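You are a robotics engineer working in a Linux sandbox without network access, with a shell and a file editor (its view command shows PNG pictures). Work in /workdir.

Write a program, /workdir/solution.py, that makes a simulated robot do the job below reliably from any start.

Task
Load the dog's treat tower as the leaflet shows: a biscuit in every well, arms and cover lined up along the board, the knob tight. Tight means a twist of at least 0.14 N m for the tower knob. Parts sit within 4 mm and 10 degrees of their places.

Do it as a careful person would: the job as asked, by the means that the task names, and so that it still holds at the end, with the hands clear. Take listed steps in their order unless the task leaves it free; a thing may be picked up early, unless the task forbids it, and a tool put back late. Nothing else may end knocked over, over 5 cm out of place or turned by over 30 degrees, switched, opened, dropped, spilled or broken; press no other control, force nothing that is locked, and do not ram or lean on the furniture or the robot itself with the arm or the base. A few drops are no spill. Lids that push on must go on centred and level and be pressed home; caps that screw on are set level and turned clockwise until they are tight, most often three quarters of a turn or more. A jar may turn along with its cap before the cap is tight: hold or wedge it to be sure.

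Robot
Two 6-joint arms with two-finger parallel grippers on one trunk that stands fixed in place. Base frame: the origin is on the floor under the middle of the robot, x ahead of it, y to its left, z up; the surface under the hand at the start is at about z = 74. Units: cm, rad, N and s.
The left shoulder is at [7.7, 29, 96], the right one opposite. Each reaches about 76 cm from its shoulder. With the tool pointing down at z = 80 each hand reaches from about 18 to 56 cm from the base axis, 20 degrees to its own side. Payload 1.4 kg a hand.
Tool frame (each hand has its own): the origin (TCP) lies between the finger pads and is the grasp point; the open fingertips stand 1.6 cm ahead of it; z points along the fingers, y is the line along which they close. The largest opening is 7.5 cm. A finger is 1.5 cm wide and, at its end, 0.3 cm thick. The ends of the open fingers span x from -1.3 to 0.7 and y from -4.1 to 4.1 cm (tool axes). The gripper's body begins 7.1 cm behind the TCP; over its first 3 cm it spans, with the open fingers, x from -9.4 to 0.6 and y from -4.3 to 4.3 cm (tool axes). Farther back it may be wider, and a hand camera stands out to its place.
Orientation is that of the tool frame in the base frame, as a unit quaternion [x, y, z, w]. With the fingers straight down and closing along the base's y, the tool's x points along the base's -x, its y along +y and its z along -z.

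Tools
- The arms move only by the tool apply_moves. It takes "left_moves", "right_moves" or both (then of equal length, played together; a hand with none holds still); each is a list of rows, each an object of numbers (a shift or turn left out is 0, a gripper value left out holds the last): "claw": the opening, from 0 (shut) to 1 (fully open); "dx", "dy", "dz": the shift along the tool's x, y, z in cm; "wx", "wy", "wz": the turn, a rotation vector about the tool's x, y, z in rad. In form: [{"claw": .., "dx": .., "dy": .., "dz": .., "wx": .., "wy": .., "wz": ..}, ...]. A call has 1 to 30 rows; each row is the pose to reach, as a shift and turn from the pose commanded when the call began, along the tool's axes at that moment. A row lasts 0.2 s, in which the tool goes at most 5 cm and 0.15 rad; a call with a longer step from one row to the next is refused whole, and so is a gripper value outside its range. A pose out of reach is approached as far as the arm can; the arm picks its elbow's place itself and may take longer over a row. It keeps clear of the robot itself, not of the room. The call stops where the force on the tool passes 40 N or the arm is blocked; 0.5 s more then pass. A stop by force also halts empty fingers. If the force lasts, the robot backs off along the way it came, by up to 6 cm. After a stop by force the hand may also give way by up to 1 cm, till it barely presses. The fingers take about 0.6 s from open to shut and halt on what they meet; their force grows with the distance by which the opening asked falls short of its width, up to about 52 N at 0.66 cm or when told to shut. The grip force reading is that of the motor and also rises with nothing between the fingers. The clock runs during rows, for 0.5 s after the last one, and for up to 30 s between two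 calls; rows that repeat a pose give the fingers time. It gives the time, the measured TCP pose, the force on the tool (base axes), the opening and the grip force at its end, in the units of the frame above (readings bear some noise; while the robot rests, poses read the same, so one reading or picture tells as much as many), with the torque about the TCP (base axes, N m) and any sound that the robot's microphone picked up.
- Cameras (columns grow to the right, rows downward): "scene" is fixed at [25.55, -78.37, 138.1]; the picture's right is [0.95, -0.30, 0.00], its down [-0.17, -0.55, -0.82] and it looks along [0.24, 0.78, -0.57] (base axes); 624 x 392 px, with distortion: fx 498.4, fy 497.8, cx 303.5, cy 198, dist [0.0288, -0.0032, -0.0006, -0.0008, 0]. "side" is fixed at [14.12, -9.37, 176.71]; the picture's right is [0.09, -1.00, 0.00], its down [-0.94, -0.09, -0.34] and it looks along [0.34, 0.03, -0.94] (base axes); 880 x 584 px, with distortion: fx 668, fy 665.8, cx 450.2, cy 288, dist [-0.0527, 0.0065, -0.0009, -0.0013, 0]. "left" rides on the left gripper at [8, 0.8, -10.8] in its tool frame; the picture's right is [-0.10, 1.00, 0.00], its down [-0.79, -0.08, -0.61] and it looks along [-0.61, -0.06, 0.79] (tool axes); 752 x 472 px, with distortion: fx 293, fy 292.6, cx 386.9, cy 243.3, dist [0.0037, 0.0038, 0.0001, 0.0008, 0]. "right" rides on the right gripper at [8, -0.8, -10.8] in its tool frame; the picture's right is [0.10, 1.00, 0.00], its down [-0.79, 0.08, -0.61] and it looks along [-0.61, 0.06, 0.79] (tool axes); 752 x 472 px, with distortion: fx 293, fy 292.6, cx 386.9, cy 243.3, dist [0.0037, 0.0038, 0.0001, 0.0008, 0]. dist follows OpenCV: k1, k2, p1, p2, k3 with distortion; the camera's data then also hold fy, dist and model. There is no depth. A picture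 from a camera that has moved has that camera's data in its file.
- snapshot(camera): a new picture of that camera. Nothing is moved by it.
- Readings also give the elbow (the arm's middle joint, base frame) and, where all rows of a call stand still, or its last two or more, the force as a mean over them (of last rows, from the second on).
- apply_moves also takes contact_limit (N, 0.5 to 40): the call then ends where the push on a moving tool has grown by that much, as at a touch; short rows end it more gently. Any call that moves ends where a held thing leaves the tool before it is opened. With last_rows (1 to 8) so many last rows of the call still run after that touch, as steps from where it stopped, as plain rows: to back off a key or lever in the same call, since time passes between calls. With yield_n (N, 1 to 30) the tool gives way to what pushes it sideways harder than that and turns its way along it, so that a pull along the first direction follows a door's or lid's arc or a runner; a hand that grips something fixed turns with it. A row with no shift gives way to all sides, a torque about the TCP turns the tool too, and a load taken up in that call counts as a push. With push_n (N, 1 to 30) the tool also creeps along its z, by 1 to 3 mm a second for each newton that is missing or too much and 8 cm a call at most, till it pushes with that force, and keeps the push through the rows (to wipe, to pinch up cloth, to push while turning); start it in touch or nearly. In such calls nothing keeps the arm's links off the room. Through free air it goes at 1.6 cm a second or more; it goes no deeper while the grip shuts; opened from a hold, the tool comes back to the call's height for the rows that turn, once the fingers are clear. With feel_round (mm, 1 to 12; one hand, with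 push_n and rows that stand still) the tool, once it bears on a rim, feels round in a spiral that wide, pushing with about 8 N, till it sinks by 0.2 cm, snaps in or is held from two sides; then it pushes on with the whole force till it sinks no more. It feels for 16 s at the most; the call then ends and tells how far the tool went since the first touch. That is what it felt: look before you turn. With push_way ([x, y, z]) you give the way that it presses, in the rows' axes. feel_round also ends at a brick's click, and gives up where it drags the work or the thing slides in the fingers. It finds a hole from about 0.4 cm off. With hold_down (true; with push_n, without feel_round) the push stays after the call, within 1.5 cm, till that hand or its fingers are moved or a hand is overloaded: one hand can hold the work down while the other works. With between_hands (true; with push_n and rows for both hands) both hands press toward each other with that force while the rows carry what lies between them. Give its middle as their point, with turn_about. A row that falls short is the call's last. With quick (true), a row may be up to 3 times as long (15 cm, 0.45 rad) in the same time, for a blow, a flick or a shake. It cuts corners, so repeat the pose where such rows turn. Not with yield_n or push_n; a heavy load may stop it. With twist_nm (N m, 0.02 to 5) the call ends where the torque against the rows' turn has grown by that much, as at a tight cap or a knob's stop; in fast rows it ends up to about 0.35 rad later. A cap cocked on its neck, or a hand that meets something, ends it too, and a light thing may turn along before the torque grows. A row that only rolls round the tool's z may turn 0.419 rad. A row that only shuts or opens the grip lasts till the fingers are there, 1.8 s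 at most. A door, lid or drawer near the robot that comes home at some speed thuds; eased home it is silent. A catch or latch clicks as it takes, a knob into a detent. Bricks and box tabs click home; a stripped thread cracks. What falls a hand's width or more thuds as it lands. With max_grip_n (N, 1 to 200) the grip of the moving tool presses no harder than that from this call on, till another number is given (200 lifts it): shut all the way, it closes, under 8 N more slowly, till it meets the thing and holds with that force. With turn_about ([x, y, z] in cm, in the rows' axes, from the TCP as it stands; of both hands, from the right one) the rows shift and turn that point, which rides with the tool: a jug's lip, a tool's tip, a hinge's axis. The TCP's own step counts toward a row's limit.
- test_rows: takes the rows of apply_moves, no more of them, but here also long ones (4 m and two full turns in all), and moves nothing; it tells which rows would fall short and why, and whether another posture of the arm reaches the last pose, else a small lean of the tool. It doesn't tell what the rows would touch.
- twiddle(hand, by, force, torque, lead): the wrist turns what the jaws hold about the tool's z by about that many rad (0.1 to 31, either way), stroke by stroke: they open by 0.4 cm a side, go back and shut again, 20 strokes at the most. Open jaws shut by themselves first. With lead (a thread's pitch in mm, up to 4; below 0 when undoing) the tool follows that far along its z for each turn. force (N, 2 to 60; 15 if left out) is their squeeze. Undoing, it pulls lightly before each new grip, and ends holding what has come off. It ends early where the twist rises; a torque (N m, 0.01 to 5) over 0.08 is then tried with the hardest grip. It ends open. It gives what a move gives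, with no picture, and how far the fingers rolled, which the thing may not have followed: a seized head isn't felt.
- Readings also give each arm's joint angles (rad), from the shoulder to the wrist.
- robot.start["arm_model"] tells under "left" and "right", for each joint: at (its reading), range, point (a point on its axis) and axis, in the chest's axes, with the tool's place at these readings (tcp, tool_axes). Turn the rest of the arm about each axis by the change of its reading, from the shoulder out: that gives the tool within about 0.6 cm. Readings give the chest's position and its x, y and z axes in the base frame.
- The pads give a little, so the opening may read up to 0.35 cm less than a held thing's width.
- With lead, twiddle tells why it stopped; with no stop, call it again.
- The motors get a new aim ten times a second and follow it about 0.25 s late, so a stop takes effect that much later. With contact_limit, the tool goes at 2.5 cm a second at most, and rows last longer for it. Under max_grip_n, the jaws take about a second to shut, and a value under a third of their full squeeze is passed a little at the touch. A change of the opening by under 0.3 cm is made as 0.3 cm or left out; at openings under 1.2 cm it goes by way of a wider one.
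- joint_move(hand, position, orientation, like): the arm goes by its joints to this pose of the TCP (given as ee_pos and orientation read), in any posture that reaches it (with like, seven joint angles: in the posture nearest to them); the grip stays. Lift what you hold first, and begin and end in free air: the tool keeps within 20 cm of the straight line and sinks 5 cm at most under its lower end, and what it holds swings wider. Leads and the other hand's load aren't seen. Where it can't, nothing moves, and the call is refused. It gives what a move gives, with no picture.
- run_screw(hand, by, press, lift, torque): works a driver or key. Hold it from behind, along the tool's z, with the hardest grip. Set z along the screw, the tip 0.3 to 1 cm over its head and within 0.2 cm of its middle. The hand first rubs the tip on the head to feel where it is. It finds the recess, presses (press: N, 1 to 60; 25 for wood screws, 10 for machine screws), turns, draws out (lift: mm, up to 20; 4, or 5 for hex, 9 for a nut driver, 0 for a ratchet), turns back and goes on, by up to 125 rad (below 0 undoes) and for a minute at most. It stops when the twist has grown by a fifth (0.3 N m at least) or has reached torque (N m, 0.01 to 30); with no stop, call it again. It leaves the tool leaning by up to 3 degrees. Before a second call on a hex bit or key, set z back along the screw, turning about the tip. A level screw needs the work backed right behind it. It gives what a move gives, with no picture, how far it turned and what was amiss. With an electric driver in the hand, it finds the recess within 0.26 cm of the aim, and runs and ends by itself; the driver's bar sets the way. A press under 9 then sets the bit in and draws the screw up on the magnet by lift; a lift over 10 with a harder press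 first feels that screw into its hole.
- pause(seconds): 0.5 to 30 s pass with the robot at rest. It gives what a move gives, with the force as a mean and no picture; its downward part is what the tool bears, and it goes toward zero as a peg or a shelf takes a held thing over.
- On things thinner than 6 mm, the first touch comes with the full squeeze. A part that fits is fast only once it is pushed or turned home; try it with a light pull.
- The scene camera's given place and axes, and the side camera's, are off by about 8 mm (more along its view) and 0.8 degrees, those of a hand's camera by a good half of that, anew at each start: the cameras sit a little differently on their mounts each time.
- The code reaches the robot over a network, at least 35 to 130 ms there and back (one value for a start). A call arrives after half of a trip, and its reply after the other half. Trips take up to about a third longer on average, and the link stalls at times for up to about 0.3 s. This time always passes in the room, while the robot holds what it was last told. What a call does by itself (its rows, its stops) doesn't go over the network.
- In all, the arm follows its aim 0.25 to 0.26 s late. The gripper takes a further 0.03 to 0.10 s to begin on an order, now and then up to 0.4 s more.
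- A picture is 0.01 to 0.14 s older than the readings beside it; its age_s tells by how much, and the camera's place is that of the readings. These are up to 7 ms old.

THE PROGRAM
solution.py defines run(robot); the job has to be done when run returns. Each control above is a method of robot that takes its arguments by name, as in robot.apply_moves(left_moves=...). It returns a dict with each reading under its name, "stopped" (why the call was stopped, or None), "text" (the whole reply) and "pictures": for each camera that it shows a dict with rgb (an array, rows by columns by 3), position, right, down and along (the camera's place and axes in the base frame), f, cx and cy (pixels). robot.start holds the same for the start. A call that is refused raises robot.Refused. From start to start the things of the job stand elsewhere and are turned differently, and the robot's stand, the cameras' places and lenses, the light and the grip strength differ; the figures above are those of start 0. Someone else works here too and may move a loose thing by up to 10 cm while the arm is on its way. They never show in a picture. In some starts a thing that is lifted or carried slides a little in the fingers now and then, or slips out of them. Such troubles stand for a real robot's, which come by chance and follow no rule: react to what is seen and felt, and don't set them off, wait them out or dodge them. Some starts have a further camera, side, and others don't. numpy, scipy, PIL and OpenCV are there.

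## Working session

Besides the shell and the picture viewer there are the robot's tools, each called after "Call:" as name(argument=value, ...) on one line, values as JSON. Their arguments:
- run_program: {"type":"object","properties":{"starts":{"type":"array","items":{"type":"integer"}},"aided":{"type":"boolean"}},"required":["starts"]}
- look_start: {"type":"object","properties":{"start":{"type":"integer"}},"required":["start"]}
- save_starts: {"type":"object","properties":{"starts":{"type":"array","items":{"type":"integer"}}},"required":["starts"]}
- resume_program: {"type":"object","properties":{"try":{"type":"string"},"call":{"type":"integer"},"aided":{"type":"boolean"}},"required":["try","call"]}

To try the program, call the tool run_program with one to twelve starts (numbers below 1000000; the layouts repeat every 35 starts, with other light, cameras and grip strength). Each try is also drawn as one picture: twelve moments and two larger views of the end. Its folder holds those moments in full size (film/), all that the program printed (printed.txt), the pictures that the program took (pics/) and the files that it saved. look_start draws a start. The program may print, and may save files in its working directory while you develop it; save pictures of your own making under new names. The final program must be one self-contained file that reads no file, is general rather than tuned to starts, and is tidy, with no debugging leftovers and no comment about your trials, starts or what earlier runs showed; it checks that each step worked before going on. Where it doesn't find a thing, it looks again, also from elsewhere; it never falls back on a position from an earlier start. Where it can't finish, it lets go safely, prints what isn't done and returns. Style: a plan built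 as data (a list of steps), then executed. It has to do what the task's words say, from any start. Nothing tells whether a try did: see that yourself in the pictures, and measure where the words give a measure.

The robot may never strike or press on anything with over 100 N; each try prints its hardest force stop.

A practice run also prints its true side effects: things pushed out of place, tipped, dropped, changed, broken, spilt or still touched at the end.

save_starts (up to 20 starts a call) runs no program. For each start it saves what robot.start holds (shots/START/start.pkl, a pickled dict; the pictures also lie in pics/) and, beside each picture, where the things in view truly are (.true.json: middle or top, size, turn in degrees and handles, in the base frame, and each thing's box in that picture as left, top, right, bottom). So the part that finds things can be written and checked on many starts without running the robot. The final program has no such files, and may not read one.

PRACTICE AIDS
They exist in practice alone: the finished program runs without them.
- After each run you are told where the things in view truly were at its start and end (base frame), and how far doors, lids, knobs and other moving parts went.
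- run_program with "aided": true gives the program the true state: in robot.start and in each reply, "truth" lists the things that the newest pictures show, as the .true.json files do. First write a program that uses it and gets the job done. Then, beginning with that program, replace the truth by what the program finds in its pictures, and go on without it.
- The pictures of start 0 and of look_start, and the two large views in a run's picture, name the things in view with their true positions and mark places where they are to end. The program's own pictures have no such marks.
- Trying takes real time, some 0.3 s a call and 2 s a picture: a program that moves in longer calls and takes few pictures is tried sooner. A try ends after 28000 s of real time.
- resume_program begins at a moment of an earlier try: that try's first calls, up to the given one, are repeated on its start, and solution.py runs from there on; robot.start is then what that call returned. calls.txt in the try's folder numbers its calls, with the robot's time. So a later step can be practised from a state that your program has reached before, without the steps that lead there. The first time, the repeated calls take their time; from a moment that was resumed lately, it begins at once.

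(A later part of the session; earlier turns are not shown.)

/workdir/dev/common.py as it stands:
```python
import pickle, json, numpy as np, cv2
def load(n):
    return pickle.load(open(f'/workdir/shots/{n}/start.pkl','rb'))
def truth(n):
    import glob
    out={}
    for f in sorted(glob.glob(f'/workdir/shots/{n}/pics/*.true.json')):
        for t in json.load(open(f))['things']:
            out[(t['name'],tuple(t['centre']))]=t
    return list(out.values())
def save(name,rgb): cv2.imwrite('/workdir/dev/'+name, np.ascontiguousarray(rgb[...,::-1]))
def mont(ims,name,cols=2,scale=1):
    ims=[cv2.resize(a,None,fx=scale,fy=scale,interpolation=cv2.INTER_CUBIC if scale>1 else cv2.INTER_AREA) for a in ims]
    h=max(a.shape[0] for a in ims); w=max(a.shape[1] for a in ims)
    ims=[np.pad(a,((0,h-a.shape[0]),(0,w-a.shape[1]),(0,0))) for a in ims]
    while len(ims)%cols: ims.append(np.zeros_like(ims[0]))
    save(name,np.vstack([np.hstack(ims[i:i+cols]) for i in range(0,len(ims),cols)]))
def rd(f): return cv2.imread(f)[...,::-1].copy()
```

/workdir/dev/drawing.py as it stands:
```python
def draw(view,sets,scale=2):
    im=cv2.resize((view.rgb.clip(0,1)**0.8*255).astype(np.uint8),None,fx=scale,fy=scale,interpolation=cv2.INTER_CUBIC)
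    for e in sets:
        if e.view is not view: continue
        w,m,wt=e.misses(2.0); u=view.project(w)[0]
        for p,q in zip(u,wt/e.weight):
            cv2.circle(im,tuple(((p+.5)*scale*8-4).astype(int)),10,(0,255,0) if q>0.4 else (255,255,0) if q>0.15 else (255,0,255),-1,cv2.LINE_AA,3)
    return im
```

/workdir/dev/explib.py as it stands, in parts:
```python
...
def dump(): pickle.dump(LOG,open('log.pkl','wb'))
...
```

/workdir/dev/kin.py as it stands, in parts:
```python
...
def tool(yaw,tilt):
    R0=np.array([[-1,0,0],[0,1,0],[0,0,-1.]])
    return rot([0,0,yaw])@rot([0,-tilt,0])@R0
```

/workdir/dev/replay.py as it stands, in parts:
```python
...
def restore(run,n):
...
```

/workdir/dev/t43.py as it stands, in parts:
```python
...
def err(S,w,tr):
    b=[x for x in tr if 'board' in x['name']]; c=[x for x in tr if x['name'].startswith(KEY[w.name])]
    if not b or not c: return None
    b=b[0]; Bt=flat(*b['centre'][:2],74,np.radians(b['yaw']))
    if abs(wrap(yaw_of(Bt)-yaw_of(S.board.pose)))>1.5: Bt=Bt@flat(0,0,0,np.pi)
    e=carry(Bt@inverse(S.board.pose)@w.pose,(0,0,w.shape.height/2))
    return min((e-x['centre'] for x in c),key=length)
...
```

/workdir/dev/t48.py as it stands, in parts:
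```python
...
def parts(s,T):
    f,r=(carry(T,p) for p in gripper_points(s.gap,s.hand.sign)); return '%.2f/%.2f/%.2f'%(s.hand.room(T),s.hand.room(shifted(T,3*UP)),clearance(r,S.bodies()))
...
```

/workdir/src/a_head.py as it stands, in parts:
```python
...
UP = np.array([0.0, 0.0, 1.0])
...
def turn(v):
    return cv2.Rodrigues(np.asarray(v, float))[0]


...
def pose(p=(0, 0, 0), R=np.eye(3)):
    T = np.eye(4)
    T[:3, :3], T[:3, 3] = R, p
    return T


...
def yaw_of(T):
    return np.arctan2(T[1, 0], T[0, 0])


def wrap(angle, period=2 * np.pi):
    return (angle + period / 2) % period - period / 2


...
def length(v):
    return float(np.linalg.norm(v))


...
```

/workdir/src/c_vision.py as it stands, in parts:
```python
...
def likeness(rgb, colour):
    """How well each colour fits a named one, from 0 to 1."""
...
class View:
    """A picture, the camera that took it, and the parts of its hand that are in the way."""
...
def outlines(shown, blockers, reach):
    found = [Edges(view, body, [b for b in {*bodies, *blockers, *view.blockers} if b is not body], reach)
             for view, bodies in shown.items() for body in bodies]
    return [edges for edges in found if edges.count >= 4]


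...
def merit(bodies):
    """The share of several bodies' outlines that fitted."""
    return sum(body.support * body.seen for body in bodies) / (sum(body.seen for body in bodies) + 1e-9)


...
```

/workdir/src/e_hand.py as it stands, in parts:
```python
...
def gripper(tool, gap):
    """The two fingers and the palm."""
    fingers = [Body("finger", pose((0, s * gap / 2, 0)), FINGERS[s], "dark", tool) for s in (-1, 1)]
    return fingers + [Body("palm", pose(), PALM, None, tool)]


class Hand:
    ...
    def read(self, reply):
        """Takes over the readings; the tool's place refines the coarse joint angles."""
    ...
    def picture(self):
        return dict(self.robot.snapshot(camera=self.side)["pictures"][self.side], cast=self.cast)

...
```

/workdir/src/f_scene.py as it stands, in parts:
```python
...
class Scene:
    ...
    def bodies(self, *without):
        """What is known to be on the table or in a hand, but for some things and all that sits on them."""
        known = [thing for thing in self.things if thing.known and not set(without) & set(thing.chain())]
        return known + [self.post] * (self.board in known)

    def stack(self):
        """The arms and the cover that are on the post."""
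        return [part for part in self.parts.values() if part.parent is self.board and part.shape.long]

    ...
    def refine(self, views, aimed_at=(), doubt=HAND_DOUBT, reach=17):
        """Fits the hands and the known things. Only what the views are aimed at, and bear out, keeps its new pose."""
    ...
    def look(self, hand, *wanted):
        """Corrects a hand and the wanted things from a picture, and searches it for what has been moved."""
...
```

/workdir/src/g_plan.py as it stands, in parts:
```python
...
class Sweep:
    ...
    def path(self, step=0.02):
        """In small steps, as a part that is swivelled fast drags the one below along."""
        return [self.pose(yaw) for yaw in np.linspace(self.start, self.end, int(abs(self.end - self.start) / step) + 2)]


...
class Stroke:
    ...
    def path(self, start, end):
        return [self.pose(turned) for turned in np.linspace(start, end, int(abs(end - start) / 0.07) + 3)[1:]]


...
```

```bash
cd /workdir/dev && cat vis.py | head -20; cat > t85.py <<'E'
# the last look before each biscuit is let go: error against the truth, and how far the fit moved it in the hand
from t43 import *
def lasts(runs):
    out=[]
    for d in sum([sorted(glob.glob('/workdir/runs/%s*'%r)) for r in runs],[]):
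        prev=None
        for f in sorted(glob.glob(d+'/looks/*.pkl')):
            n=int(f[-7:-4]); st=pickle.load(open(f,'rb'))[0]
            held=[i for i in range(6,12) if st['things'][i][2] is not None and st['things'][i][2]<0]
            if prev and not held and st['things'][prev][2] in (1,2,3): out.append((os.path.basename(d),n-1))
            prev=held[0] if held else None
    return out
if __name__=='__main__':
  if not os.path.exists('lasts.pkl'): pickle.dump(lasts(['066','058']),open('lasts.pkl','wb'))
  exec(os.environ.get('SET',''),vars(vis)); R=[]
  for run,n in pickle.load(open('lasts.pkl','rb')):
    S,hand,wanted,tr=restore(run,n); hand.squeeze=2; S.look(hand,*wanted); b=hand.held
    e=err(S,b,tr); F=turn(-UP*(yaw_of(hand.tool.pose)+np.pi)); m=F@hand.tool.pose[:3,:3]@(b.local-b.laid)[:3,3]
    lv=len(S.stack()); ang=abs(np.degrees(wrap(yaw_of(hand.tool.pose)-yaw_of(S.board.pose),np.pi))); tilt=np.degrees(np.arccos(-hand.tool.pose[2,2]))
    R.append(np.r_[F@e,m,F@hand.fix[:3],lv,ang,tilt,hand.gap,b.support])
    if length(e[:2])>0.24: print(run,n,R[-1])
  R=np.array(R); np.save('t85.npy',R); print('mean',R.mean(0)); print('std',R.std(0)); print('corr x',np.corrcoef(R.T)[0]); print('corr y',np.corrcoef(R.T)[1])
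  for lv in (1,2,3): print(lv,R[R[:,9]==lv,:9].mean(0),R[R[:,9]==lv,:3].std(0))
E
time python t85.py
```

```text
from common import *
import glob,time
for f in sorted(glob.glob('/workdir/src/[a-y]_*.py')): exec(compile(open(f).read(),f,'exec'))
np.set_printoptions(precision=2,suppress=True,linewidth=170)
exec(open('/workdir/dev/drawing.py').read())
def true_bodies(T):
    out=[]
    for t in T:
        k=t['name'].split()[0]; P=flat(*t['centre'][:2],t['foot_top_z'][0],np.radians(t['yaw']))
        if 'board' in t['name']:
            b=Body('board',P,SHAPES['board'],'wood'); out+=[b,Body('post',pose(),SHAPES['post'],'steel',b)]
        elif k in('blue','green','yellow'): out.append(Body(k,P,SHAPES['arm'],k))
        elif k=='white': out.append(Body(k,P,SHAPES['cover'],k))
        elif k=='dog': out.append(Body('biscuit',P,SHAPES['biscuit'],'biscuit'))
        elif k=='tower': out.append(Body('knob',P,SHAPES['knob'],'red'))
    return out
class Fake:
    def __init__(s,start): s.start=start
066_start10 45 [-0.24  0.05  0.1  -0.05 -0.    0.03 -0.12 -0.3  -0.29  2.   79.85 39.34  2.92  0.77]
066_start19 52 [-0.27  0.04  0.03  0.16 -0.01 -0.01 -0.19 -0.14 -0.24  2.   67.68 39.68  2.94  0.66]
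066_start19 100 [-0.34 -0.16  0.18  0.01 -0.01  0.05 -0.24 -0.05 -0.08  3.   59.65 39.16  2.91  0.65]
066_start24 19 [-0.25 -0.1   0.09 -0.06 -0.03  0.02 -0.26  0.18 -0.17  1.   38.29 40.82  2.93  0.67]
066_start27 18 [-0.23 -0.18  0.03 -0.11 -0.01  0.04 -0.41  0.14 -0.24  1.   30.61 41.16  2.92  0.7 ]
066_start3 23 [ 0.3   0.05 -0.09 -0.12  0.05 -0.01 -0.11  0.07 -0.18  1.    0.66 39.48  2.92  0.86]
066_start33 41 [-0.25 -0.12  0.03  0.02 -0.01 -0.01  0.02 -0.27 -0.06  2.   69.01 39.17  2.9   0.72]
066_start34 66 [-0.21 -0.12  0.16  0.11 -0.01 -0.1   0.02 -0.1   0.04  3.    1.07 41.08  2.92  0.85]
058_start10 24 [-0.28  0.05  0.06 -0.02 -0.01  0.05 -0.05 -0.5  -0.24  1.   88.05 39.65  2.92  0.85]
058_start14 24 [ 0.23  0.14 -0.06  0.01  0.03  0.01 -0.    0.16 -0.08  1.    0.64 40.13  2.94  0.91]
058_start14 76 [-0.18 -0.18 -0.01  0.09 -0.03 -0.02  0.07 -0.35 -0.12  3.   58.9  39.89  2.93  0.65]
058_start26 24 [ 0.26 -0.04 -0.14 -0.02  0.04 -0.01 -0.15 -0.09 -0.27  1.    0.27 38.81  2.92  0.89]
058_start3 25 [ 0.29  0.07 -0.11 -0.14  0.05 -0.02 -0.16  0.13 -0.18  1.    0.2  40.04  2.92  0.9 ]
058_start32 73 [-0.18 -0.16  0.13 -0.04 -0.02 -0.04 -0.13 -0.12  0.04  3.   29.75 40.67  2.92  0.88]
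058_start7 24 [-0.13 -0.23  0.11 -0.15 -0.02  0.01 -0.31  0.13 -0.08  1.   32.86 40.    2.96  0.87]
058_start9 20 [ 0.25  0.12 -0.05 -0.17  0.04  0.03 -0.14  0.16 -0.03  1.    0.06 40.95  2.92  0.85]
mean [-0.02 -0.02  0.02 -0.04 -0.01  0.01 -0.16  0.01 -0.17  1.97 51.28 40.56  2.93  0.76]
std [ 0.13  0.07  0.06  0.09  0.02  0.03  0.16  0.2   0.09  0.82 28.36  2.13  0.01  0.12]
corr x [ 1.    0.3  -0.57 -0.17  0.41 -0.11  0.19  0.08 -0.15  0.01 -0.22  0.14  0.08  0.22]
corr y [ 0.3   1.   -0.21  0.07  0.47  0.07 -0.06  0.1  -0.19 -0.17  0.11 -0.05  0.1   0.11]
1 [-0.02 -0.01  0.02 -0.07 -0.    0.02 -0.22  0.02 -0.16] [0.14 0.08 0.07]
2 [-0.02 -0.02  0.02 -0.01 -0.01  0.   -0.12  0.01 -0.17] [0.13 0.06 0.05]
3 [-0.02 -0.04  0.04 -0.03 -0.01  0.   -0.13 -0.   -0.18] [0.12 0.08 0.07]
real	0m17.046s
user	0m27.492s
sys	0m0.163s
```

```bash
cd /workdir/dev && python replay.py x 066_start3:23 066_start19:100 058_start10:24 058_start14:24
```

```text
23 board 0.67/187 biscuit 0.86/18
100 board 0.93/22 biscuit 0.65/20
24 board 0.78/37 biscuit 0.85/18
24 board 0.63/92 biscuit 0.91/20
```

View /workdir/dev/a.png

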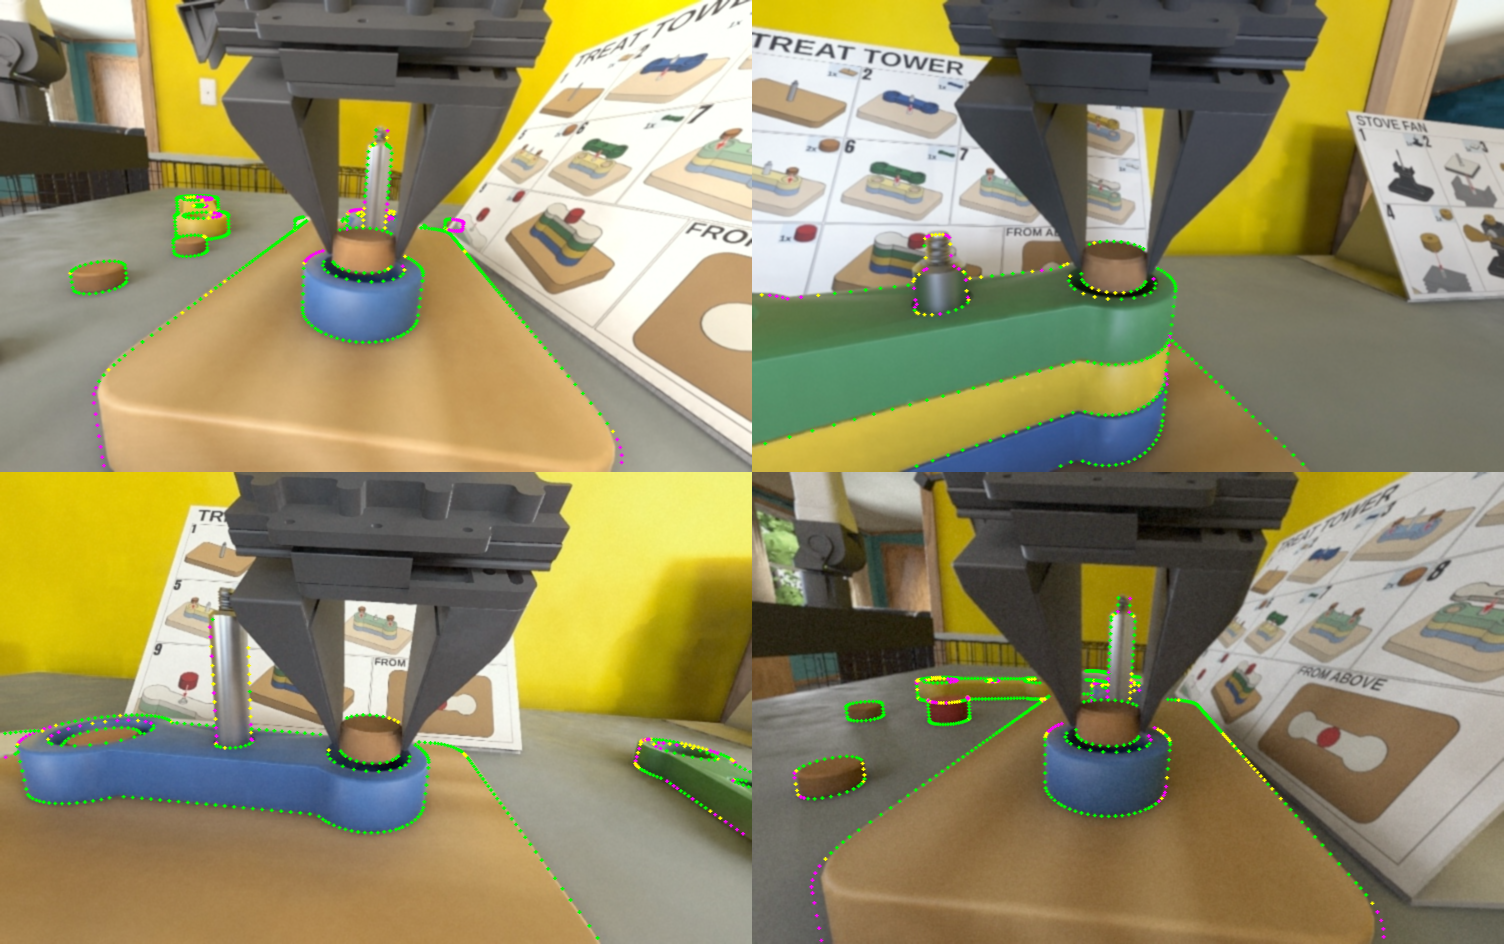

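```bash
cd /workdir/dev && python -c "
import numpy as np,pickle
np.set_printoptions(precision=2,suppress=True,linewidth=170)
R=np.load('t85.npy'); L=pickle.load(open('lasts.pkl','rb'))
for lv in (1,2,3):
  for a,b in ((0,15),(15,45),(45,65),(65,91)):
    m=(R[:,9]==lv)&(R[:,10]>=a)&(R[:,10]<b)
    if m.any(): print(lv,a,b,m.sum(),R[m,:4].mean(0),R[m,:4].std(0))
runs=sorted({r for r,n in L})
for r in runs:
  m=np.array([x==r for x,n in L]); print(r,R[m,0],R[m,3],R[m,13].mean().round(2))
"
```

```text
1 0 15 11 [ 0.14 -0.   -0.05 -0.09] [0.13 0.1  0.06 0.06]
1 15 45 13 [-0.11 -0.05  0.06 -0.07] [0.08 0.09 0.04 0.09]
1 45 65 8 [-0.1  -0.02  0.08 -0.06] [0.07 0.06 0.04 0.15]
1 65 91 15 [-0.03  0.03  0.01 -0.06] [0.13 0.04 0.04 0.06]
2 0 15 5 [ 0.13 -0.01 -0.05 -0.04] [0.06 0.06 0.06 0.13]
2 15 45 8 [-0.02 -0.02  0.01  0.02] [0.08 0.04 0.05 0.06]
2 45 65 8 [ 0.   -0.03  0.05  0.01] [0.14 0.05 0.05 0.07]
2 65 91 23 [-0.07 -0.03  0.02 -0.03] [0.12 0.06 0.04 0.07]
3 0 15 5 [ 0.01 -0.03  0.04 -0.03] [0.12 0.07 0.08 0.1 ]
3 15 45 11 [-0.06 -0.05  0.06 -0.05] [0.1  0.07 0.08 0.09]
3 45 65 13 [-0.05 -0.06  0.04 -0.01] [0.12 0.09 0.08 0.1 ]
3 65 91 14 [ 0.02 -0.02  0.01 -0.04] [0.1  0.07 0.04 0.07]
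058_start10 [-0.09 -0.28] [-0.13 -0.02] 0.88
058_start13 [-0.1  -0.11 -0.23  0.17  0.08 -0.04] [-0.03 -0.08 -0.05 -0.17 -0.02 -0.07] 0.73
058_start14 [ 0.04  0.23 -0.01  0.08  0.03 -0.18] [-0.35  0.01  0.12  0.19 -0.21  0.09] 0.77
058_start24 [-0.09] [-0.05] 0.59
058_start26 [-0.14  0.26  0.08 -0.06 -0.11 -0.02] [-0.04 -0.02 -0.04 -0.06 -0.02 -0.06] 0.76
058_start28 [-0.02 -0.08  0.01  0.13  0.11  0.12] [-0.15 -0.11 -0.05 -0.04 -0.03 -0.09] 0.79
058_start29 [-0.09  0.16 -0.12  0.14  0.14  0.08] [-0.03 -0.03 -0.    0.02 -0.08 -0.17] 0.79
058_start3 [-0.12  0.29 -0.03  0.23  0.07] [-0.03 -0.14 -0.04  0.01 -0.07] 0.84
058_start30 [-0.01 -0.09 -0.14  0.07 -0.02 -0.12] [-0.09 -0.02 -0.03 -0.14  0.02 -0.03] 0.81
058_start32 [-0.09  0.1  -0.04  0.16  0.12 -0.18] [-0.04 -0.12 -0.05 -0.1  -0.09 -0.04] 0.74
058_start7 [ 0.22 -0.13  0.19  0.05 -0.07  0.15] [-0.1  -0.15 -0.03 -0.09 -0.15 -0.02] 0.83
058_start9 [ 0.01  0.25 -0.15  0.04  0.19 -0.04] [-0.14 -0.17  0.05 -0.09 -0.07 -0.05] 0.76
066_start10 [-0.21 -0.13 -0.24 -0.12 -0.07 -0.04] [-0.22 -0.12 -0.05  0.04 -0.04 -0.07] 0.83
066_start19 [ 0.12 -0.19 -0.02 -0.27  0.05 -0.34] [-0.11 -0.    0.08  0.16 -0.02  0.01] 0.7
066_start23 [-0.12 -0.02  0.13 -0.05  0.09  0.16] [ 0.06 -0.02 -0.02  0.09  0.02  0.  ] 0.81
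066_start24 [-0.25  0.14  0.18  0.01 -0.05 -0.07] [-0.06  0.01  0.02 -0.09  0.09  0.19] 0.77
066_start25 [-0.14  0.   -0.15  0.01 -0.02 -0.08] [ 0.02 -0.11  0.02  0.02 -0.   -0.08] 0.57
066_start27 [-0.23  0.04 -0.03 -0.1  -0.06 -0.02] [-0.11 -0.09 -0.1   0.03 -0.07 -0.1 ] 0.76
066_start3 [-0.19  0.3  -0.11  0.03 -0.14  0.06] [-0.12 -0.12 -0.02 -0.11 -0.01  0.1 ] 0.76
066_start31 [-0.08 -0.02 -0.1  -0.05 -0.12 -0.15] [-0.18  0.11 -0.12  0.02  0.06 -0.17] 0.82
066_start33 [-0.1   0.07 -0.25 -0.17  0.04  0.04] [-0.15 -0.07  0.02 -0.05  0.14  0.07] 0.76
066_start34 [ 0.08  0.   -0.14  0.1  -0.21 -0.19] [-0.11 -0.02  0.07 -0.07  0.11 -0.18] 0.83
066_start6 [-0.1  -0.14 -0.23 -0.02  0.09 -0.13] [ 0.03  0.23  0.06  0.13 -0.17 -0.09] 0.69
066_start8 [-0.03  0.03 -0.01 -0.06  0.01  0.02] [ 0.02 -0.13 -0.09  0.06 -0.05  0.01] 0.67
```

```bash
cd /workdir && awk '/STEP thread yellow/,/STEP line_up/' runs/066_start24/log.txt | cut -c1-200 | head -32; echo; awk '/STEP thread green/,/STEP line_up/' runs/066_start19/log.txt | cut -c1-220
```

```text
 149   265 STEP thread yellow arm
 149   265  take yellow arm left tilt 40 [57.5  43.84 74.  ]
 152   278  locate yellow arm 1 from [57.5  43.84 74.  ] to False None 0.12
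 152   278 TROUBLE the yellow arm isn't where it was
 152   278  look 29 l d[ 0.5  0.4 -0.7 -0.7  0.9  0.5] yello 0.12/125 0.6s
 152   278   gap 6.05 0.1
 163   296  locate yellow arm 5 from [57.5  43.84 74.  ] to [57.61 43.92 74.  ] None 0.85
 163   296  take yellow arm left tilt 45 [57.61 43.92 74.  ]
 165   304  locate yellow arm 1 from [57.61 43.92 74.  ] to False None 0.19
 165   304 TROUBLE the yellow arm isn't where it was
 165   304  look 30 l d[ 0.6  0.1 -0.6 -0.6  1.1  0.2] yello 0.19/120 0.6s
 165   304   gap 5.99 0.0
 176   322  locate yellow arm 5 from [57.61 43.92 74.  ] to [57.61 43.92 74.  ] None 0.85
 176   322  take yellow arm left tilt 40 [57.61 43.92 74.  ]
 178   330  locate yellow arm 1 from [57.5  44.05 74.  ] to False None 0.29
 178   330  look 31 l d[ 0.5  0.  -0.7 -0.8  1.   0.4] yello 0.31/115 0.5s
 178   330 TROUBLE the left hand doesn't reach that far
 178   330   gap 5.98 0.1
 178   330  drag yellow arm
 181   339  look 32 l d[ 0.  -0.1  0.  -0.2  0.2 -0. ] yello 0.81/147 0.1s
 183   342  look 33 l d[-0.1 -0.  -0.   0.  -0.1 -0.2] yello 0.84/145 0.1s
 188   350  look 34 l d[ 0.1 -0.1  0.  -0.2  0.2  0.1] yello 0.84/185 0.4s
 188   350  drag yellow arm
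 191   356  look 35 l d[-0.1 -0.2  0.  -0.4  0.1 -0.2] yello 0.81/172 0.1s
 193   358  look 36 l d[ 0.  -0.1  0.   0.5 -0.2 -0. ] yello 0.83/157 0.1s
 197   364  look 37 l d[ 0.1  0.1 -0.  -0.3  0.1  0.2] yello 0.86/177 0.5s
 197   364  take yellow arm left tilt 40 [55.05 42.88 74.  ]
 201   374  look 38 l d[ 0.2 -0.2 -0.2  0.6  0.  -0. ] yello 0.68/119 0.1s
 203   377  look 39 l d[-0.  -0.1  0.1 -0.2  0.2 -0. ] yello 0.66/112 0.1s
 207   382   gap 3.94 52.0
 210   391  look 40 l d[ 0.2  0.1 -0.6  0.6  0.8 -0.1] board 0.83/38 yello 0.61/97 est[-7.68  4.22 17.02] true[-7.65  4.37 17.  ] yaw 60.3/60 tilt 0.9/1 0.1s
 212   394  look 41 l d[ 0.1 -0.4 -0.2  0.1  0.3  0. ] board 0.89/47 yello 0.61/96 est[-0.46 -0.27 16.31] true[-0.4  -0.09 16.5 ] yaw 59.5/59 tilt 0.1/1 0.1s

 250   459 STEP thread green arm
 250   459  take green arm right tilt 35 [ 53.76 -36.12  74.  ]
 253   467  look 54 r d[ 0.1  0.1 -0.   0.7 -0.  -0.1] green 0.66/112 0.1s
 255   470  look 55 r d[-0.  -0.1  0.  -0.3 -0.1 -0.1] green 0.51/121 0.1s
 260   477   gap 3.97 54.7
 262   484  look 56 r d[ 0.1 -0.2 -0.1 -0.5  0.8 -0. ] board 0.84/23 green 0.50/111 est[ 6.67  6.14 16.55] true[ 6.75  6.14 16.5 ] yaw -50.0/-50 tilt 1.2/1 SLID [-0.03 -0.02 -0.59] 1.1 0.1s
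 264   487  look 57 r d[-0.1  0.1 -0.2  0.3 -0.2  0.1] board 0.91/28 green 0.51/110 est[ 0.09  0.37 16.39] true[ 0.21  0.46 16.5 ] yaw -50.0/-50 tilt 0.2/1 0.1s
 272   497  look 58 r d[ 0.1 -0.1 -0.1 -0.1 -0.1  0. ] board 0.91/42 green 0.55/110 est[-0.16  0.06 14.13] true[-0.07  0.12 14.3 ] yaw -49.9/-50 tilt 0.2/1 0.1s
 280   508  look 59 r d[-0.1 -0.   0.1  0.2 -0.   0. ] board 0.92/34 green 0.53/110 est[ 0.07 -0.01 14.84] true[ 0.19 -0.04 15.  ] yaw -50.0/-50 tilt 0.5/1 0.1s
 287   517  look 60 r d[ 0.1 -0.1  0.1 -0.2 -0.  -0.1] board 0.87/48 green 0.57/110 est[-0.09 -0.05 13.22] true[-0.02 -0.1  13.3 ] yaw -50.6/-51 tilt 0.4/1 0.1s
 289   524  look 61 r d[ 0.1  0.1  0.2 -0.3  0.  -0.1] board 0.84/58 green 0.59/113 est[-0.01  0.04 11.28] true[ 0.   0.  11.3] yaw -50.9/-51 tilt 2.4/3 SLID [ 0.21  0.01 -0.16] 3.7 0.1s
 289   524   SITS NOT green arm 0.3 [ 0.01  0.02 -1.57] [-0.3, -0.6, 0.0]
 298   537  look 62 r d[-0.   0.  -0.2  0.   0.2  0. ] board 0.89/59 green 0.60/113 est[-0.01  0.01 12.51] true[ 0.1  -0.02 12.6 ] yaw -50.5/-50 tilt 0.8/1 0.1s
 306   547  look 63 r d[ 0.  -0.  -0.  -0.  -0.1  0. ] board 0.91/57 green 0.59/113 est[-0.01  0.04 12.73] true[ 0.12  0.07 12.8 ] yaw -50.2/-50 tilt 1.2/1 0.1s
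 314   558  look 64 r d[ 0.   0.  -0.  -0.1  0.  -0. ] board 0.89/59 green 0.58/113 est[ 0.03  0.02 12.75] true[ 0.12  0.07 12.8 ] yaw -50.1/-50 tilt 1.0/1 0.1s
 321   567  look 65 r d[-0.1  0.1 -0.   0.1  0.   0. ] board 0.92/57 green 0.58/114 est[ 0.2   0.1  12.93] true[ 0.24  0.15 13.  ] yaw -50.1/-50 tilt 1.0/2 0.1s
 328   576  look 66 r d[-0.  0.  0.  0.  0.  0.] board 0.92/60 green 0.57/114 est[-0.04  0.25 12.92] true[ 0.07  0.29 13.  ] yaw -50.4/-50 tilt 0.2/1 0.1s
 328   576 TROUBLE the green arm doesn't come to rest over its place
 330   580  look 67 r d[ 0.   0.2 -0.1 -0.3  0.6  0.2] board 0.71/34 green 0.58/114 est[ 8.13  3.6  16.62] true[ 8.35  3.72 16.6 ] yaw -79.2/-80 tilt 0.6/1 SLID [ 0.06  0.03 -0.56] 0.8 0.1s
 332   583  look 68 r d[-0.1  0.  -0.1  0.1 -0.1  0. ] board 0.90/65 green 0.57/113 est[-0.1   0.61 15.79] true[ 0.06  0.7  15.9 ] yaw -80.0/-80 tilt 1.1/1 0.1s
 340   594  look 69 r d[ 0. -0. -0.  0.  0. -0.] board 0.84/66 green 0.59/113 est[-0.09  0.51 14.31] true[ 0.02  0.51 14.4 ] yaw -80.2/-81 tilt 0.7/1 0.1s
 348   604  look 70 r d[ 0.  -0.1 -0.1 -0.1 -0.  -0. ] board 0.78/69 green 0.60/113 est[-0.19  0.48 13.88] true[-0.08  0.53 14.  ] yaw -80.0/-80 tilt 1.0/1 0.1s
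 356   615  look 71 r d[ 0.  -0.   0.   0.1  0.1 -0. ] board 0.87/66 green 0.59/113 est[-0.09  0.43 14.47] true[ 0.02  0.51 14.6 ] yaw -80.0/-80 tilt 1.1/1 0.1s
 364   625  look 72 r d[ 0.1 -0.1 -0.  -0.3 -0.2 -0. ] board 0.86/66 green 0.61/113 est[-0.27  0.29 14.19] true[-0.13  0.34 14.3 ] yaw -80.1/-80 tilt 0.9/0 0.1s
 372   636  look 73 r d[-0.   0.1 -0.   0.1  0.1  0. ] board 0.80/71 green 0.60/114 est[-0.05  0.54 13.91] true[ 0.04  0.61 14.  ] yaw -79.6/-80 tilt 1.1/1 0.1s
 372   636 TROUBLE the green arm doesn't come to rest over its place
 374   639  look 74 r d[ 0.   0.1 -0.1 -0.4  0.9  0.1] board 0.92/45 green 0.57/113 est[ 8.4   4.24 17.48] true[ 8.58  4.28 17.4 ] yaw -69.4/-70 tilt 1.3/1 0.1s
 376   642  look 75 r d[-0.1  0.1 -0.1  0.1 -0.4  0.1] board 0.85/54 green 0.56/114 est[ 0.09  0.29 16.54] true[ 0.28  0.34 16.7 ] yaw -69.7/-70 tilt 0.5/1 0.1s
 384   653  look 76 r d[ 0.1 -0.1 -0.1 -0.   0.   0. ] board 0.89/61 green 0.58/114 est[-0.18  0.1  14.44] true[-0.07  0.12 14.6 ] yaw -70.2/-70 tilt 0.2/1 0.1s
 386   655  look 77 r d[ 0.  -0.   0.   0.  -0.1 -0. ] board 0.92/58 green 0.58/113 est[-0.06  0.05 15.13] true[ 0.02  0.1  15.3 ] yaw -70.0/-70 tilt 0.3/1 0.1s
 394   665  look 78 r d[ 0.1 -0.1 -0.  -0.2  0.  -0.1] board 0.83/63 green 0.62/113 est[-0.18  0.19 12.82] true[-0.05  0.22 12.9 ] yaw -70.1/-71 tilt 0.7/1 0.1s
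 401   674  look 79 r d[-0.  0.  0. -0. -0. -0.] board 0.86/60 green 0.61/113 est[-0.03 -0.01 12.69] true[ 0.1  -0.02 12.8 ] yaw -70.1/-71 tilt 1.0/2 0.1s
 405   679  look 80 r d[-0.   0.   0.   0.1 -0.  -0. ] board 0.82/65 green 0.61/113 est[ 0.05  0.05 13.43] true[ 0.22  0.05 13.5 ] yaw -70.4/-71 tilt 0.7/1 0.1s
 407   686  look 81 r d[ 0.1 -0.1  0.1  0.  -0.  -0.1] board 0.80/61 green 0.60/113 est[-0.07  0.   11.8 ] true[ 0.   0.  11.9] yaw -70.6/-71 tilt 0.4/1 0.1s
 407   686   SITS green arm 0.3 [-0.03 -0.06 -1.05] [1.3, -0.6, 0.3]
 409   688  look 82 r d[-0.1 -0.  -0.  -0.1 -0.3  0.1] board 0.70/55 green 0.58/103 est[-0.01  0.    9.21] true[ 0.1  -0.02  9.2 ] yaw -69.5/-70 tilt 0.5/1 0.1s
 409   688   SITS green arm -0.9 [-0.   -0.02 -0.04] [-1.0, -0.4, 0.4]
 409   688  slid in 23 calls [-0.01  0.02  0.04  0.18  0.52 -0.49] [-1.0, -0.4, 0.4]
 412   692  look 83 r d[ 0.   0.1  0.  -0.1  0.5 -0.1] board 0.77/71 green 0.66/93 yaw -69.7/-70 0.1s
 412   692 STEP line_up 3.0
```

```bash
cd /workdir && awk '/STEP thread yellow/,/STEP line_up/' runs/066_start25/log.txt | cut -c1-220 | head -24; tail -8 runs/066_start31/log.txt | cut -c1-250; awk '/STEP set_knob/,/STEP tighten/' runs/066_start6/log.txt | cut -c1-200 | head -14
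```

```text
 133   234 STEP thread yellow arm
 133   234  take yellow arm left tilt 48 [61.31 28.19 74.  ]
 136   245  look 28 l d[ 0.1 -0.2  0.1 -0.3  0.3  0. ] yello 0.58/109 0.1s
 138   247  look 29 l d[ 0.1  0.4 -0.  -0.1  0.  -0. ] yello 0.57/70 0.1s
 141   251   gap 3.97 53.6
 143   258  look 30 l d[-0.2  0.3 -0.8  0.9  0.2 -0.1] board 0.75/29 yello 0.61/68 est[-5.43  7.02 16.05] true[-5.4  7.  16.2] yaw 40.3/41 tilt 2.6/3 SLID [-0.06  0.   -0.57] 2.0 0.1s
 145   261  look 31 l d[-0.3 -0.1  0.  -0.4  0.8 -0.4] board 0.90/33 yello 0.63/66 est[-0.04  0.46 16.2 ] true[ 0.2  0.7 16.4] yaw 39.0/40 tilt 2.2/2 0.1s
 153   271  look 32 l d[ 0.2  0.1 -0.   0.2  0.1 -0. ] board 0.89/37 yello 0.61/66 est[ 0.02 -0.16 14.74] true[ 0.3  0.  14.9] yaw 40.0/42 tilt 0.8/1 0.1s
 160   279  look 33 l d[-0.  -0.1 -0.  -0.1  0.1 -0.1] board 0.91/35 yello 0.61/66 est[-0.32 -0.17 15.07] true[ 0.   0.  15.3] yaw 39.4/41 tilt 0.1/0 0.1s
 167   288  look 34 l d[-0.   0.  -0.   0.1  0.  -0. ] board 0.90/36 yello 0.63/66 est[ 0.01  0.11 14.82] true[ 0.3  0.2 15. ] yaw 39.5/42 tilt 1.1/1 0.1s
 175   298  look 35 l d[ 0.   0.1  0.2  0.1 -0.1  0.1] board 0.87/40 yello 0.64/66 est[ 0.03  0.   13.22] true[ 0.3  0.  13.3] yaw 40.3/42 tilt 0.5/0 0.1s
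 177   305  look 36 l d[ 0.2 -0.2 -0.  -0.4  0.5 -0.1] board 0.75/45 yello 0.63/66 est[-0.61 -0.14 11.85] true[ 0.   0.  12.1] yaw 38.9/42 tilt 1.3/0 0.1s
 177   305   SITS NOT yellow arm 0.3 [ 0.54 -0.3  -1.  ] [-1.8, 0.8, -0.5]
 185   316  look 37 l d[-0.3 -0.  -0.   0.3 -0.3 -0. ] board 0.84/41 yello 0.63/66 est[-0.19  0.11 13.14] true[ 0.3  0.1 13.2] yaw 39.3/42 tilt 0.7/0 0.1s
 192   324  look 38 l d[ 0.   0.2  0.   0.1 -0.2  0.1] board 0.85/42 yello 0.61/66 est[ 0.02 -0.14 13.3 ] true[ 0.4 -0.2 13.4] yaw 40.2/43 tilt 0.5/1 0.1s
 197   330  look 39 l d[-0.  -0.   0.  -0.1  0.1 -0. ] board 0.88/39 yello 0.62/66 est[-0.25 -0.11 13.47] true[ 0.1 -0.2 13.5] yaw 39.6/43 tilt 0.3/1 0.1s
 199   336  look 40 l d[ 0.2 -0.1  0.  -0.4  0.3 -0.1] board 0.79/46 yello 0.62/68 est[-0.55 -0.07 11.68] true[ 0.   0.  11.9] yaw 39.0/42 tilt 1.6/1 0.1s
 199   336   SITS NOT yellow arm 0.3 [ 0.45 -0.33 -1.17] [0.7, -0.1, 2.0]
 205   345  look 41 l d[-0.1  0.1  0.   0.3 -0.3  0.1] board 0.81/42 yello 0.62/67 est[ 0.16  0.28 13.13] true[ 0.4  0.2 13.1] yaw 39.9/43 tilt 0.4/1 0.1s
 207   346  look 42 l d[ 0.   0.1  0.   0.2 -0.1  0.1] board 0.82/43 yello 0.62/67 est[ 0.24  0.05 13.25] true[ 0.5  0.  13.3] yaw 40.9/44 tilt 0.8/1 0.1s
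 214   355  look 43 l d[ 0.1 -0.  -0.  -0.  -0.1  0. ] board 0.82/40 yello 0.62/66 est[ 0.05  0.   13.34] true[ 0.4 -0.1 13.4] yaw 40.4/43 tilt 1.1/2 0.1s
 216   362  look 44 l d[ 0.1 -0.1  0.1 -0.4  0.5 -0.1] board 0.79/45 yello 0.63/67 est[-0.37  0.03 11.96] true[ 0.   0.1 12.1] yaw 39.3/43 tilt 0.5/1 0.1s
 216   362   SITS yellow arm 0.3 [ 0.27 -0.26 -0.89] [-0.9, 0.3, -1.1]
 219   366  look 45 l d[-0.4  0.1  0.  -0.  -0.8 -0.1] board 0.83/48 yello 0.58/62 est[-0.1   0.22  7.14] true[0.  0.  7.1] yaw 40.1/43 tilt 1.4/2 0.1s
 839  1461  stroke r [50. 90.] left 0.14 M -0.01 0.04 0.15
 841  1467  look 135 r d[-0.   0.   0.   0.  -0.1  0. ] board 0.90/28 knob 0.81/41 est[ 0.    0.   13.14] true[ 0.  -0.  13.1] yaw 78.9/-22 tilt 0.0/0 0.1s
 851  1480  stroke r [50. 90.] left 0.12 M 0.12 0.20 [0.13, 0.22, 0.19, 0.2, 0.12, 0.31, 0.76]
 853  1484 TROUBLE the knob isn't where it was
 853  1484  look 136 r d[ 0.2 -0.1  0.2 -0.2  0.7 -0.1] board 0.92/89 blue  0.66/30 yaw -0.1/0 yello 0.80/30 yaw 0.1/0 green 0.77/31 yaw 0.6/1 cover 0.96/41 yaw 1.5/2 knob 0.00/0 est[ 0.    0.   13.14] true[ 0.  -0.  13.1] yaw 78.9/-39 tilt 0.0/0 0.2
 855  1486  look 137 r d[ 0.2 -0.1  0.1 -0.2  0.7 -0.1] board 0.93/91 blue  0.66/30 yaw -0.2/0 yello 0.81/30 yaw 0.1/0 green 0.77/28 yaw 0.6/1 cover 0.94/31 yaw 1.5/2 knob 0.90/8 est[ 0.    0.   13.13] true[ 0.  -0.  13.1] yaw 79.0/-39 tilt 0.0/0 0.1
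 855  1486 STEP withdraw
 856  1490 END cpu 67
 449   828 STEP set_knob
 449   828  take knob right tilt 51 [ 51.52 -21.82  74.  ]
 452   835  look 103 r d[ 0.  -0.1 -0.   0.2  0.3  0. ] knob 0.92/42 0.1s
 454   838  look 104 r d[ 0.  -0.1 -0.   0.1 -0.1 -0.1] knob 0.89/38 0.1s
 460   846   gap 3.88 50.3
 462   852  look 105 r d[-0.2 -0.  -0.4 -0.3 -0.1  0.1] board 0.80/24 knob 0.87/29 est[ 0.1   0.47 16.37] true[ 0.31  0.39 16.3 ] yaw -58.9/-78 tilt 1.2/1 0.1s
 470   863  look 106 r d[ 0.   0.   0.4 -0.   0.2 -0. ] board 0.76/264 knob 0.92/29 est[ 0.01  0.04 14.32] true[ 0.1 -0.1 14.6] yaw -60.1/-77 tilt 0.8/1 0.1s
 470   863 TROUBLE the right hand doesn't reach that far
 470   863  set_down
 473   886  look 107 r d[0. 0. 0. 0. 0. 0.] 0.1s
 482   900  take knob left tilt 45 [35.03 15.38 74.  ]
 487   918  look 108 l d[-0.   0.4 -0.  -0.1  0.   0.1] knob 0.65/45 0.1s
 489   921  look 109 l d[-0.   0.2  0.   0.2  0.3  0.1] knob 0.66/42 0.1s
 493   926   gap 3.78 45.3
```

```bash
cd /workdir && cat > dev/t86.py <<'E'
# post verdicts against the truth
import glob,sys,re,numpy as np
np.set_printoptions(precision=2,suppress=True,linewidth=170)
A=[]
for d in sum([sorted(glob.glob('/workdir/runs/%s*'%r)) for r in sys.argv[1:]],[]):
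    try: L=open(d+'/log.txt').read().split('\n')
    except FileNotFoundError: continue
    for a,b in zip(L,L[1:]):
        if 'SITS' in b and 'knob' not in b:
            m=re.search(r' ([\d.]+)/(\d+) est\[(.*?)\] true\[(.*?)\].*tilt (\S+)',a)
            if not m: continue
            t=np.array(m.group(4).split(),float); e=np.array(m.group(3).split(),float)
            miss=np.array(re.search(r'\[(.*?)\]',b).group(1).split(),float); first=' 0.3 [' in b
            if 'NOT' in b: print(d[-11:],b[19:40],miss,'true depth %.2f'%(t[2]-e[2]+miss[2]),t[:2],m.group(5))
            elif first: A.append([np.hypot(*miss[:2]),miss[2],t[2]-e[2]+miss[2],float(m.group(5).split('/')[0])])
A=np.array(A); print(len(A)); print(np.percentile(A,[0,5,50,95,100],axis=0))
E
python dev/t86.py 066 058 050 042; cd dev; python replay.py x 066_start24:29 066_start25:36
```

```text
066_start19 OT green arm 0.3 [ 0. [ 0.01  0.02 -1.57] true depth -1.55 [0. 0.] 2.4/3
066_start25 OT yellow arm 0.3 [ 0 [ 0.54 -0.3  -1.  ] true depth -0.75 [0. 0.] 1.3/0
066_start25 OT yellow arm 0.3 [ 0 [ 0.45 -0.33 -1.17] true depth -0.95 [0. 0.] 1.6/1
/066_start8 OT cover 0.3 [-0.02 - [-0.02 -0.01  0.01] true depth -0.05 [ 0.01 -0.1 ] 0.8/1
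/066_start8 OT cover 0.3 [ 0.04 - [ 0.04 -0.06  0.09] true depth 0.05 [-0.09 -0.21] 1.0/1
058_start29 OT yellow arm 0.3 [-0 [-0.06 -0.14 -0.04] true depth -0.05 [ 0.01 -0.1 ] 0.6/1
058_start29 OT yellow arm 0.3 [ 0 [ 0.23 -0.01  0.22] true depth 0.25 [-0.27 -0.42] 0.3/1
058_start30 OT cover 0.3 [0.08 0. [0.08 0.02 0.03] true depth -0.05 [-0.04 -0.2 ] 0.8/1
058_start30 OT cover 0.3 [ 0.03 - [ 0.03 -0.01 -0.06] true depth -0.05 [-0.02 -0.1 ] 0.4/0
/058_start7 OT cover 0.3 [ 0.04 - [ 0.04 -0.01 -0.02] true depth -0.05 [-0.02 -0.1 ] 0.5/1
/058_start7 OT cover 0.3 [ 0.01 - [ 0.01 -0.07 -0.06] true depth -0.05 [-0.  0.] 0.5/1
127
[[ 0.02 -1.68 -1.55  0.2 ]
 [ 0.04 -1.38 -1.35  0.53]
 [ 0.09 -1.11 -1.05  1.3 ]
 [ 0.21 -0.81 -0.75  1.8 ]
 [ 0.37 -0.49 -0.45  2.2 ]]
29 the yellow arm isn't where it was
29 yellow arm 0.12/125
36 board 0.78/45 yellow arm 0.60/66
```

View /workdir/dev/a.png

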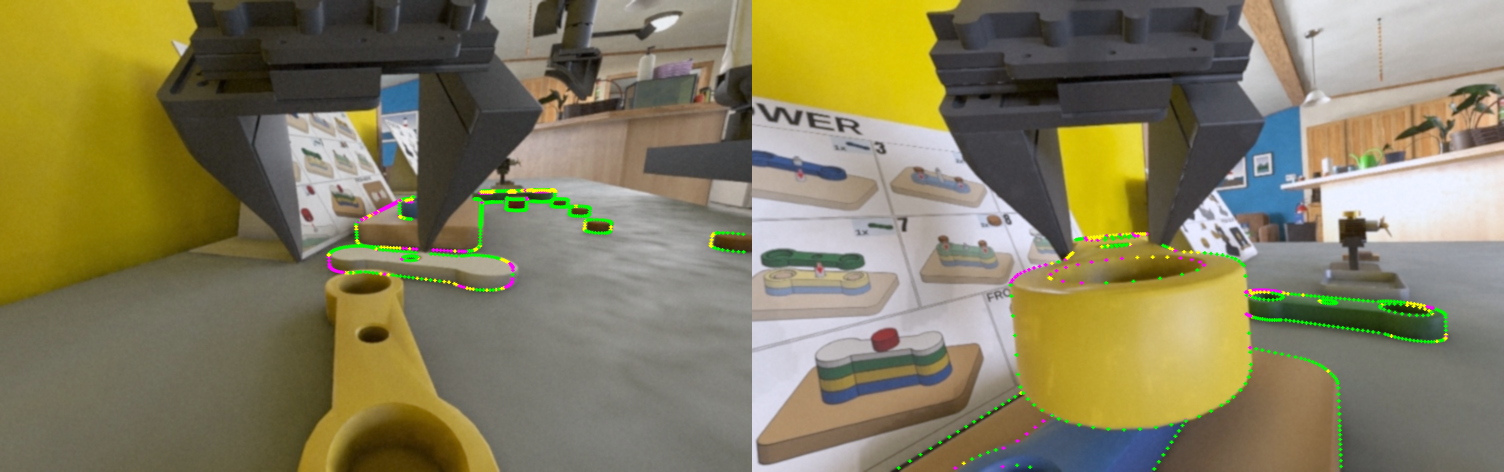

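```bash
cd /workdir/dev && cat > t87.py <<'E'
from replay import *
S,hand,wanted,tr=restore('066_start24',29); w=wanted[0]
print(w.place,np.degrees(yaw_of(w.pose)),[ (x['centre'],x['yaw']) for x in tr if x['name'][:5] in('yello','treat','white')],S.board.place,np.degrees(yaw_of(S.board.pose)),S.parts['cover'].place)
print(np.degrees(hand.offset),hand.errors[6:],np.degrees(hand.links),hand.cast)
v=View(hand.picture(),hand.camera,gripper(hand.tool,hand.gap))
for px in ((375,380),(340,420),(400,400),(345,300)):
    c=v.rgb[471-px[1],751-px[0]]; print(cv2.cvtColor(c.reshape(1,1,3),cv2.COLOR_RGB2HSV),likeness(c.reshape(1,3),'yellow'))
e0=outlines({v:S.bodies()},[],17); a=draw(v,e0,1)[::-1,::-1]
e=S.refine([v],wanted); b=draw(v,e,1)[::-1,::-1]; print([(b_.name,round(b_.support,2),round(b_.seen)) for b_ in S.bodies()],merit(S.bodies()))
mont([a,b],'a.png',2,1)
E
python t87.py
```

```text
[57.5  43.84 74.  ] -62.634256946555475 [([61.9, 5.7, 80.4], 92.0), ([57.7, 43.2, 75.2], -63.0), ([59.5, 27.2, 74.7], -3.0)] [61.7   6.39 74.  ] 91.8833126862739 [59.29 27.94 74.  ]
[-0.01 -0.08  0.08 -4.58  1.99 -0.82] [-0.23  0.62 -0.1 ] [-22.82  74.12  24.22  81.22  48.04 -83.24] [1.02 1.   0.98]
[[[44.52  0.77  0.61]]] [1.]
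[[[44.95  0.84  0.58]]] [1.]
[[[43.67  0.78  0.59]]] [0.99]
[[[42.29  0.73  0.57]]] [0.96]
[('board', np.float64(0.41), 44), ('blue arm', np.float64(0.57), 7), ('yellow arm', np.float64(0.23), 112), ('green arm', np.float64(0.59), 17), ('cover', np.float64(0.73), 68), ('knob', np.float64(0.86), 10), ('biscuit', 0.0, 0), ('biscuit', np.float64(0.9), 9), ('biscuit', np.float64(0.85), 7), ('biscuit', np.float64(0.97), 13), ('biscuit', np.float64(0.96), 12), ('biscuit', 0.0, 0), ('post', 0.0, 0)] 0.5170844063576208
```

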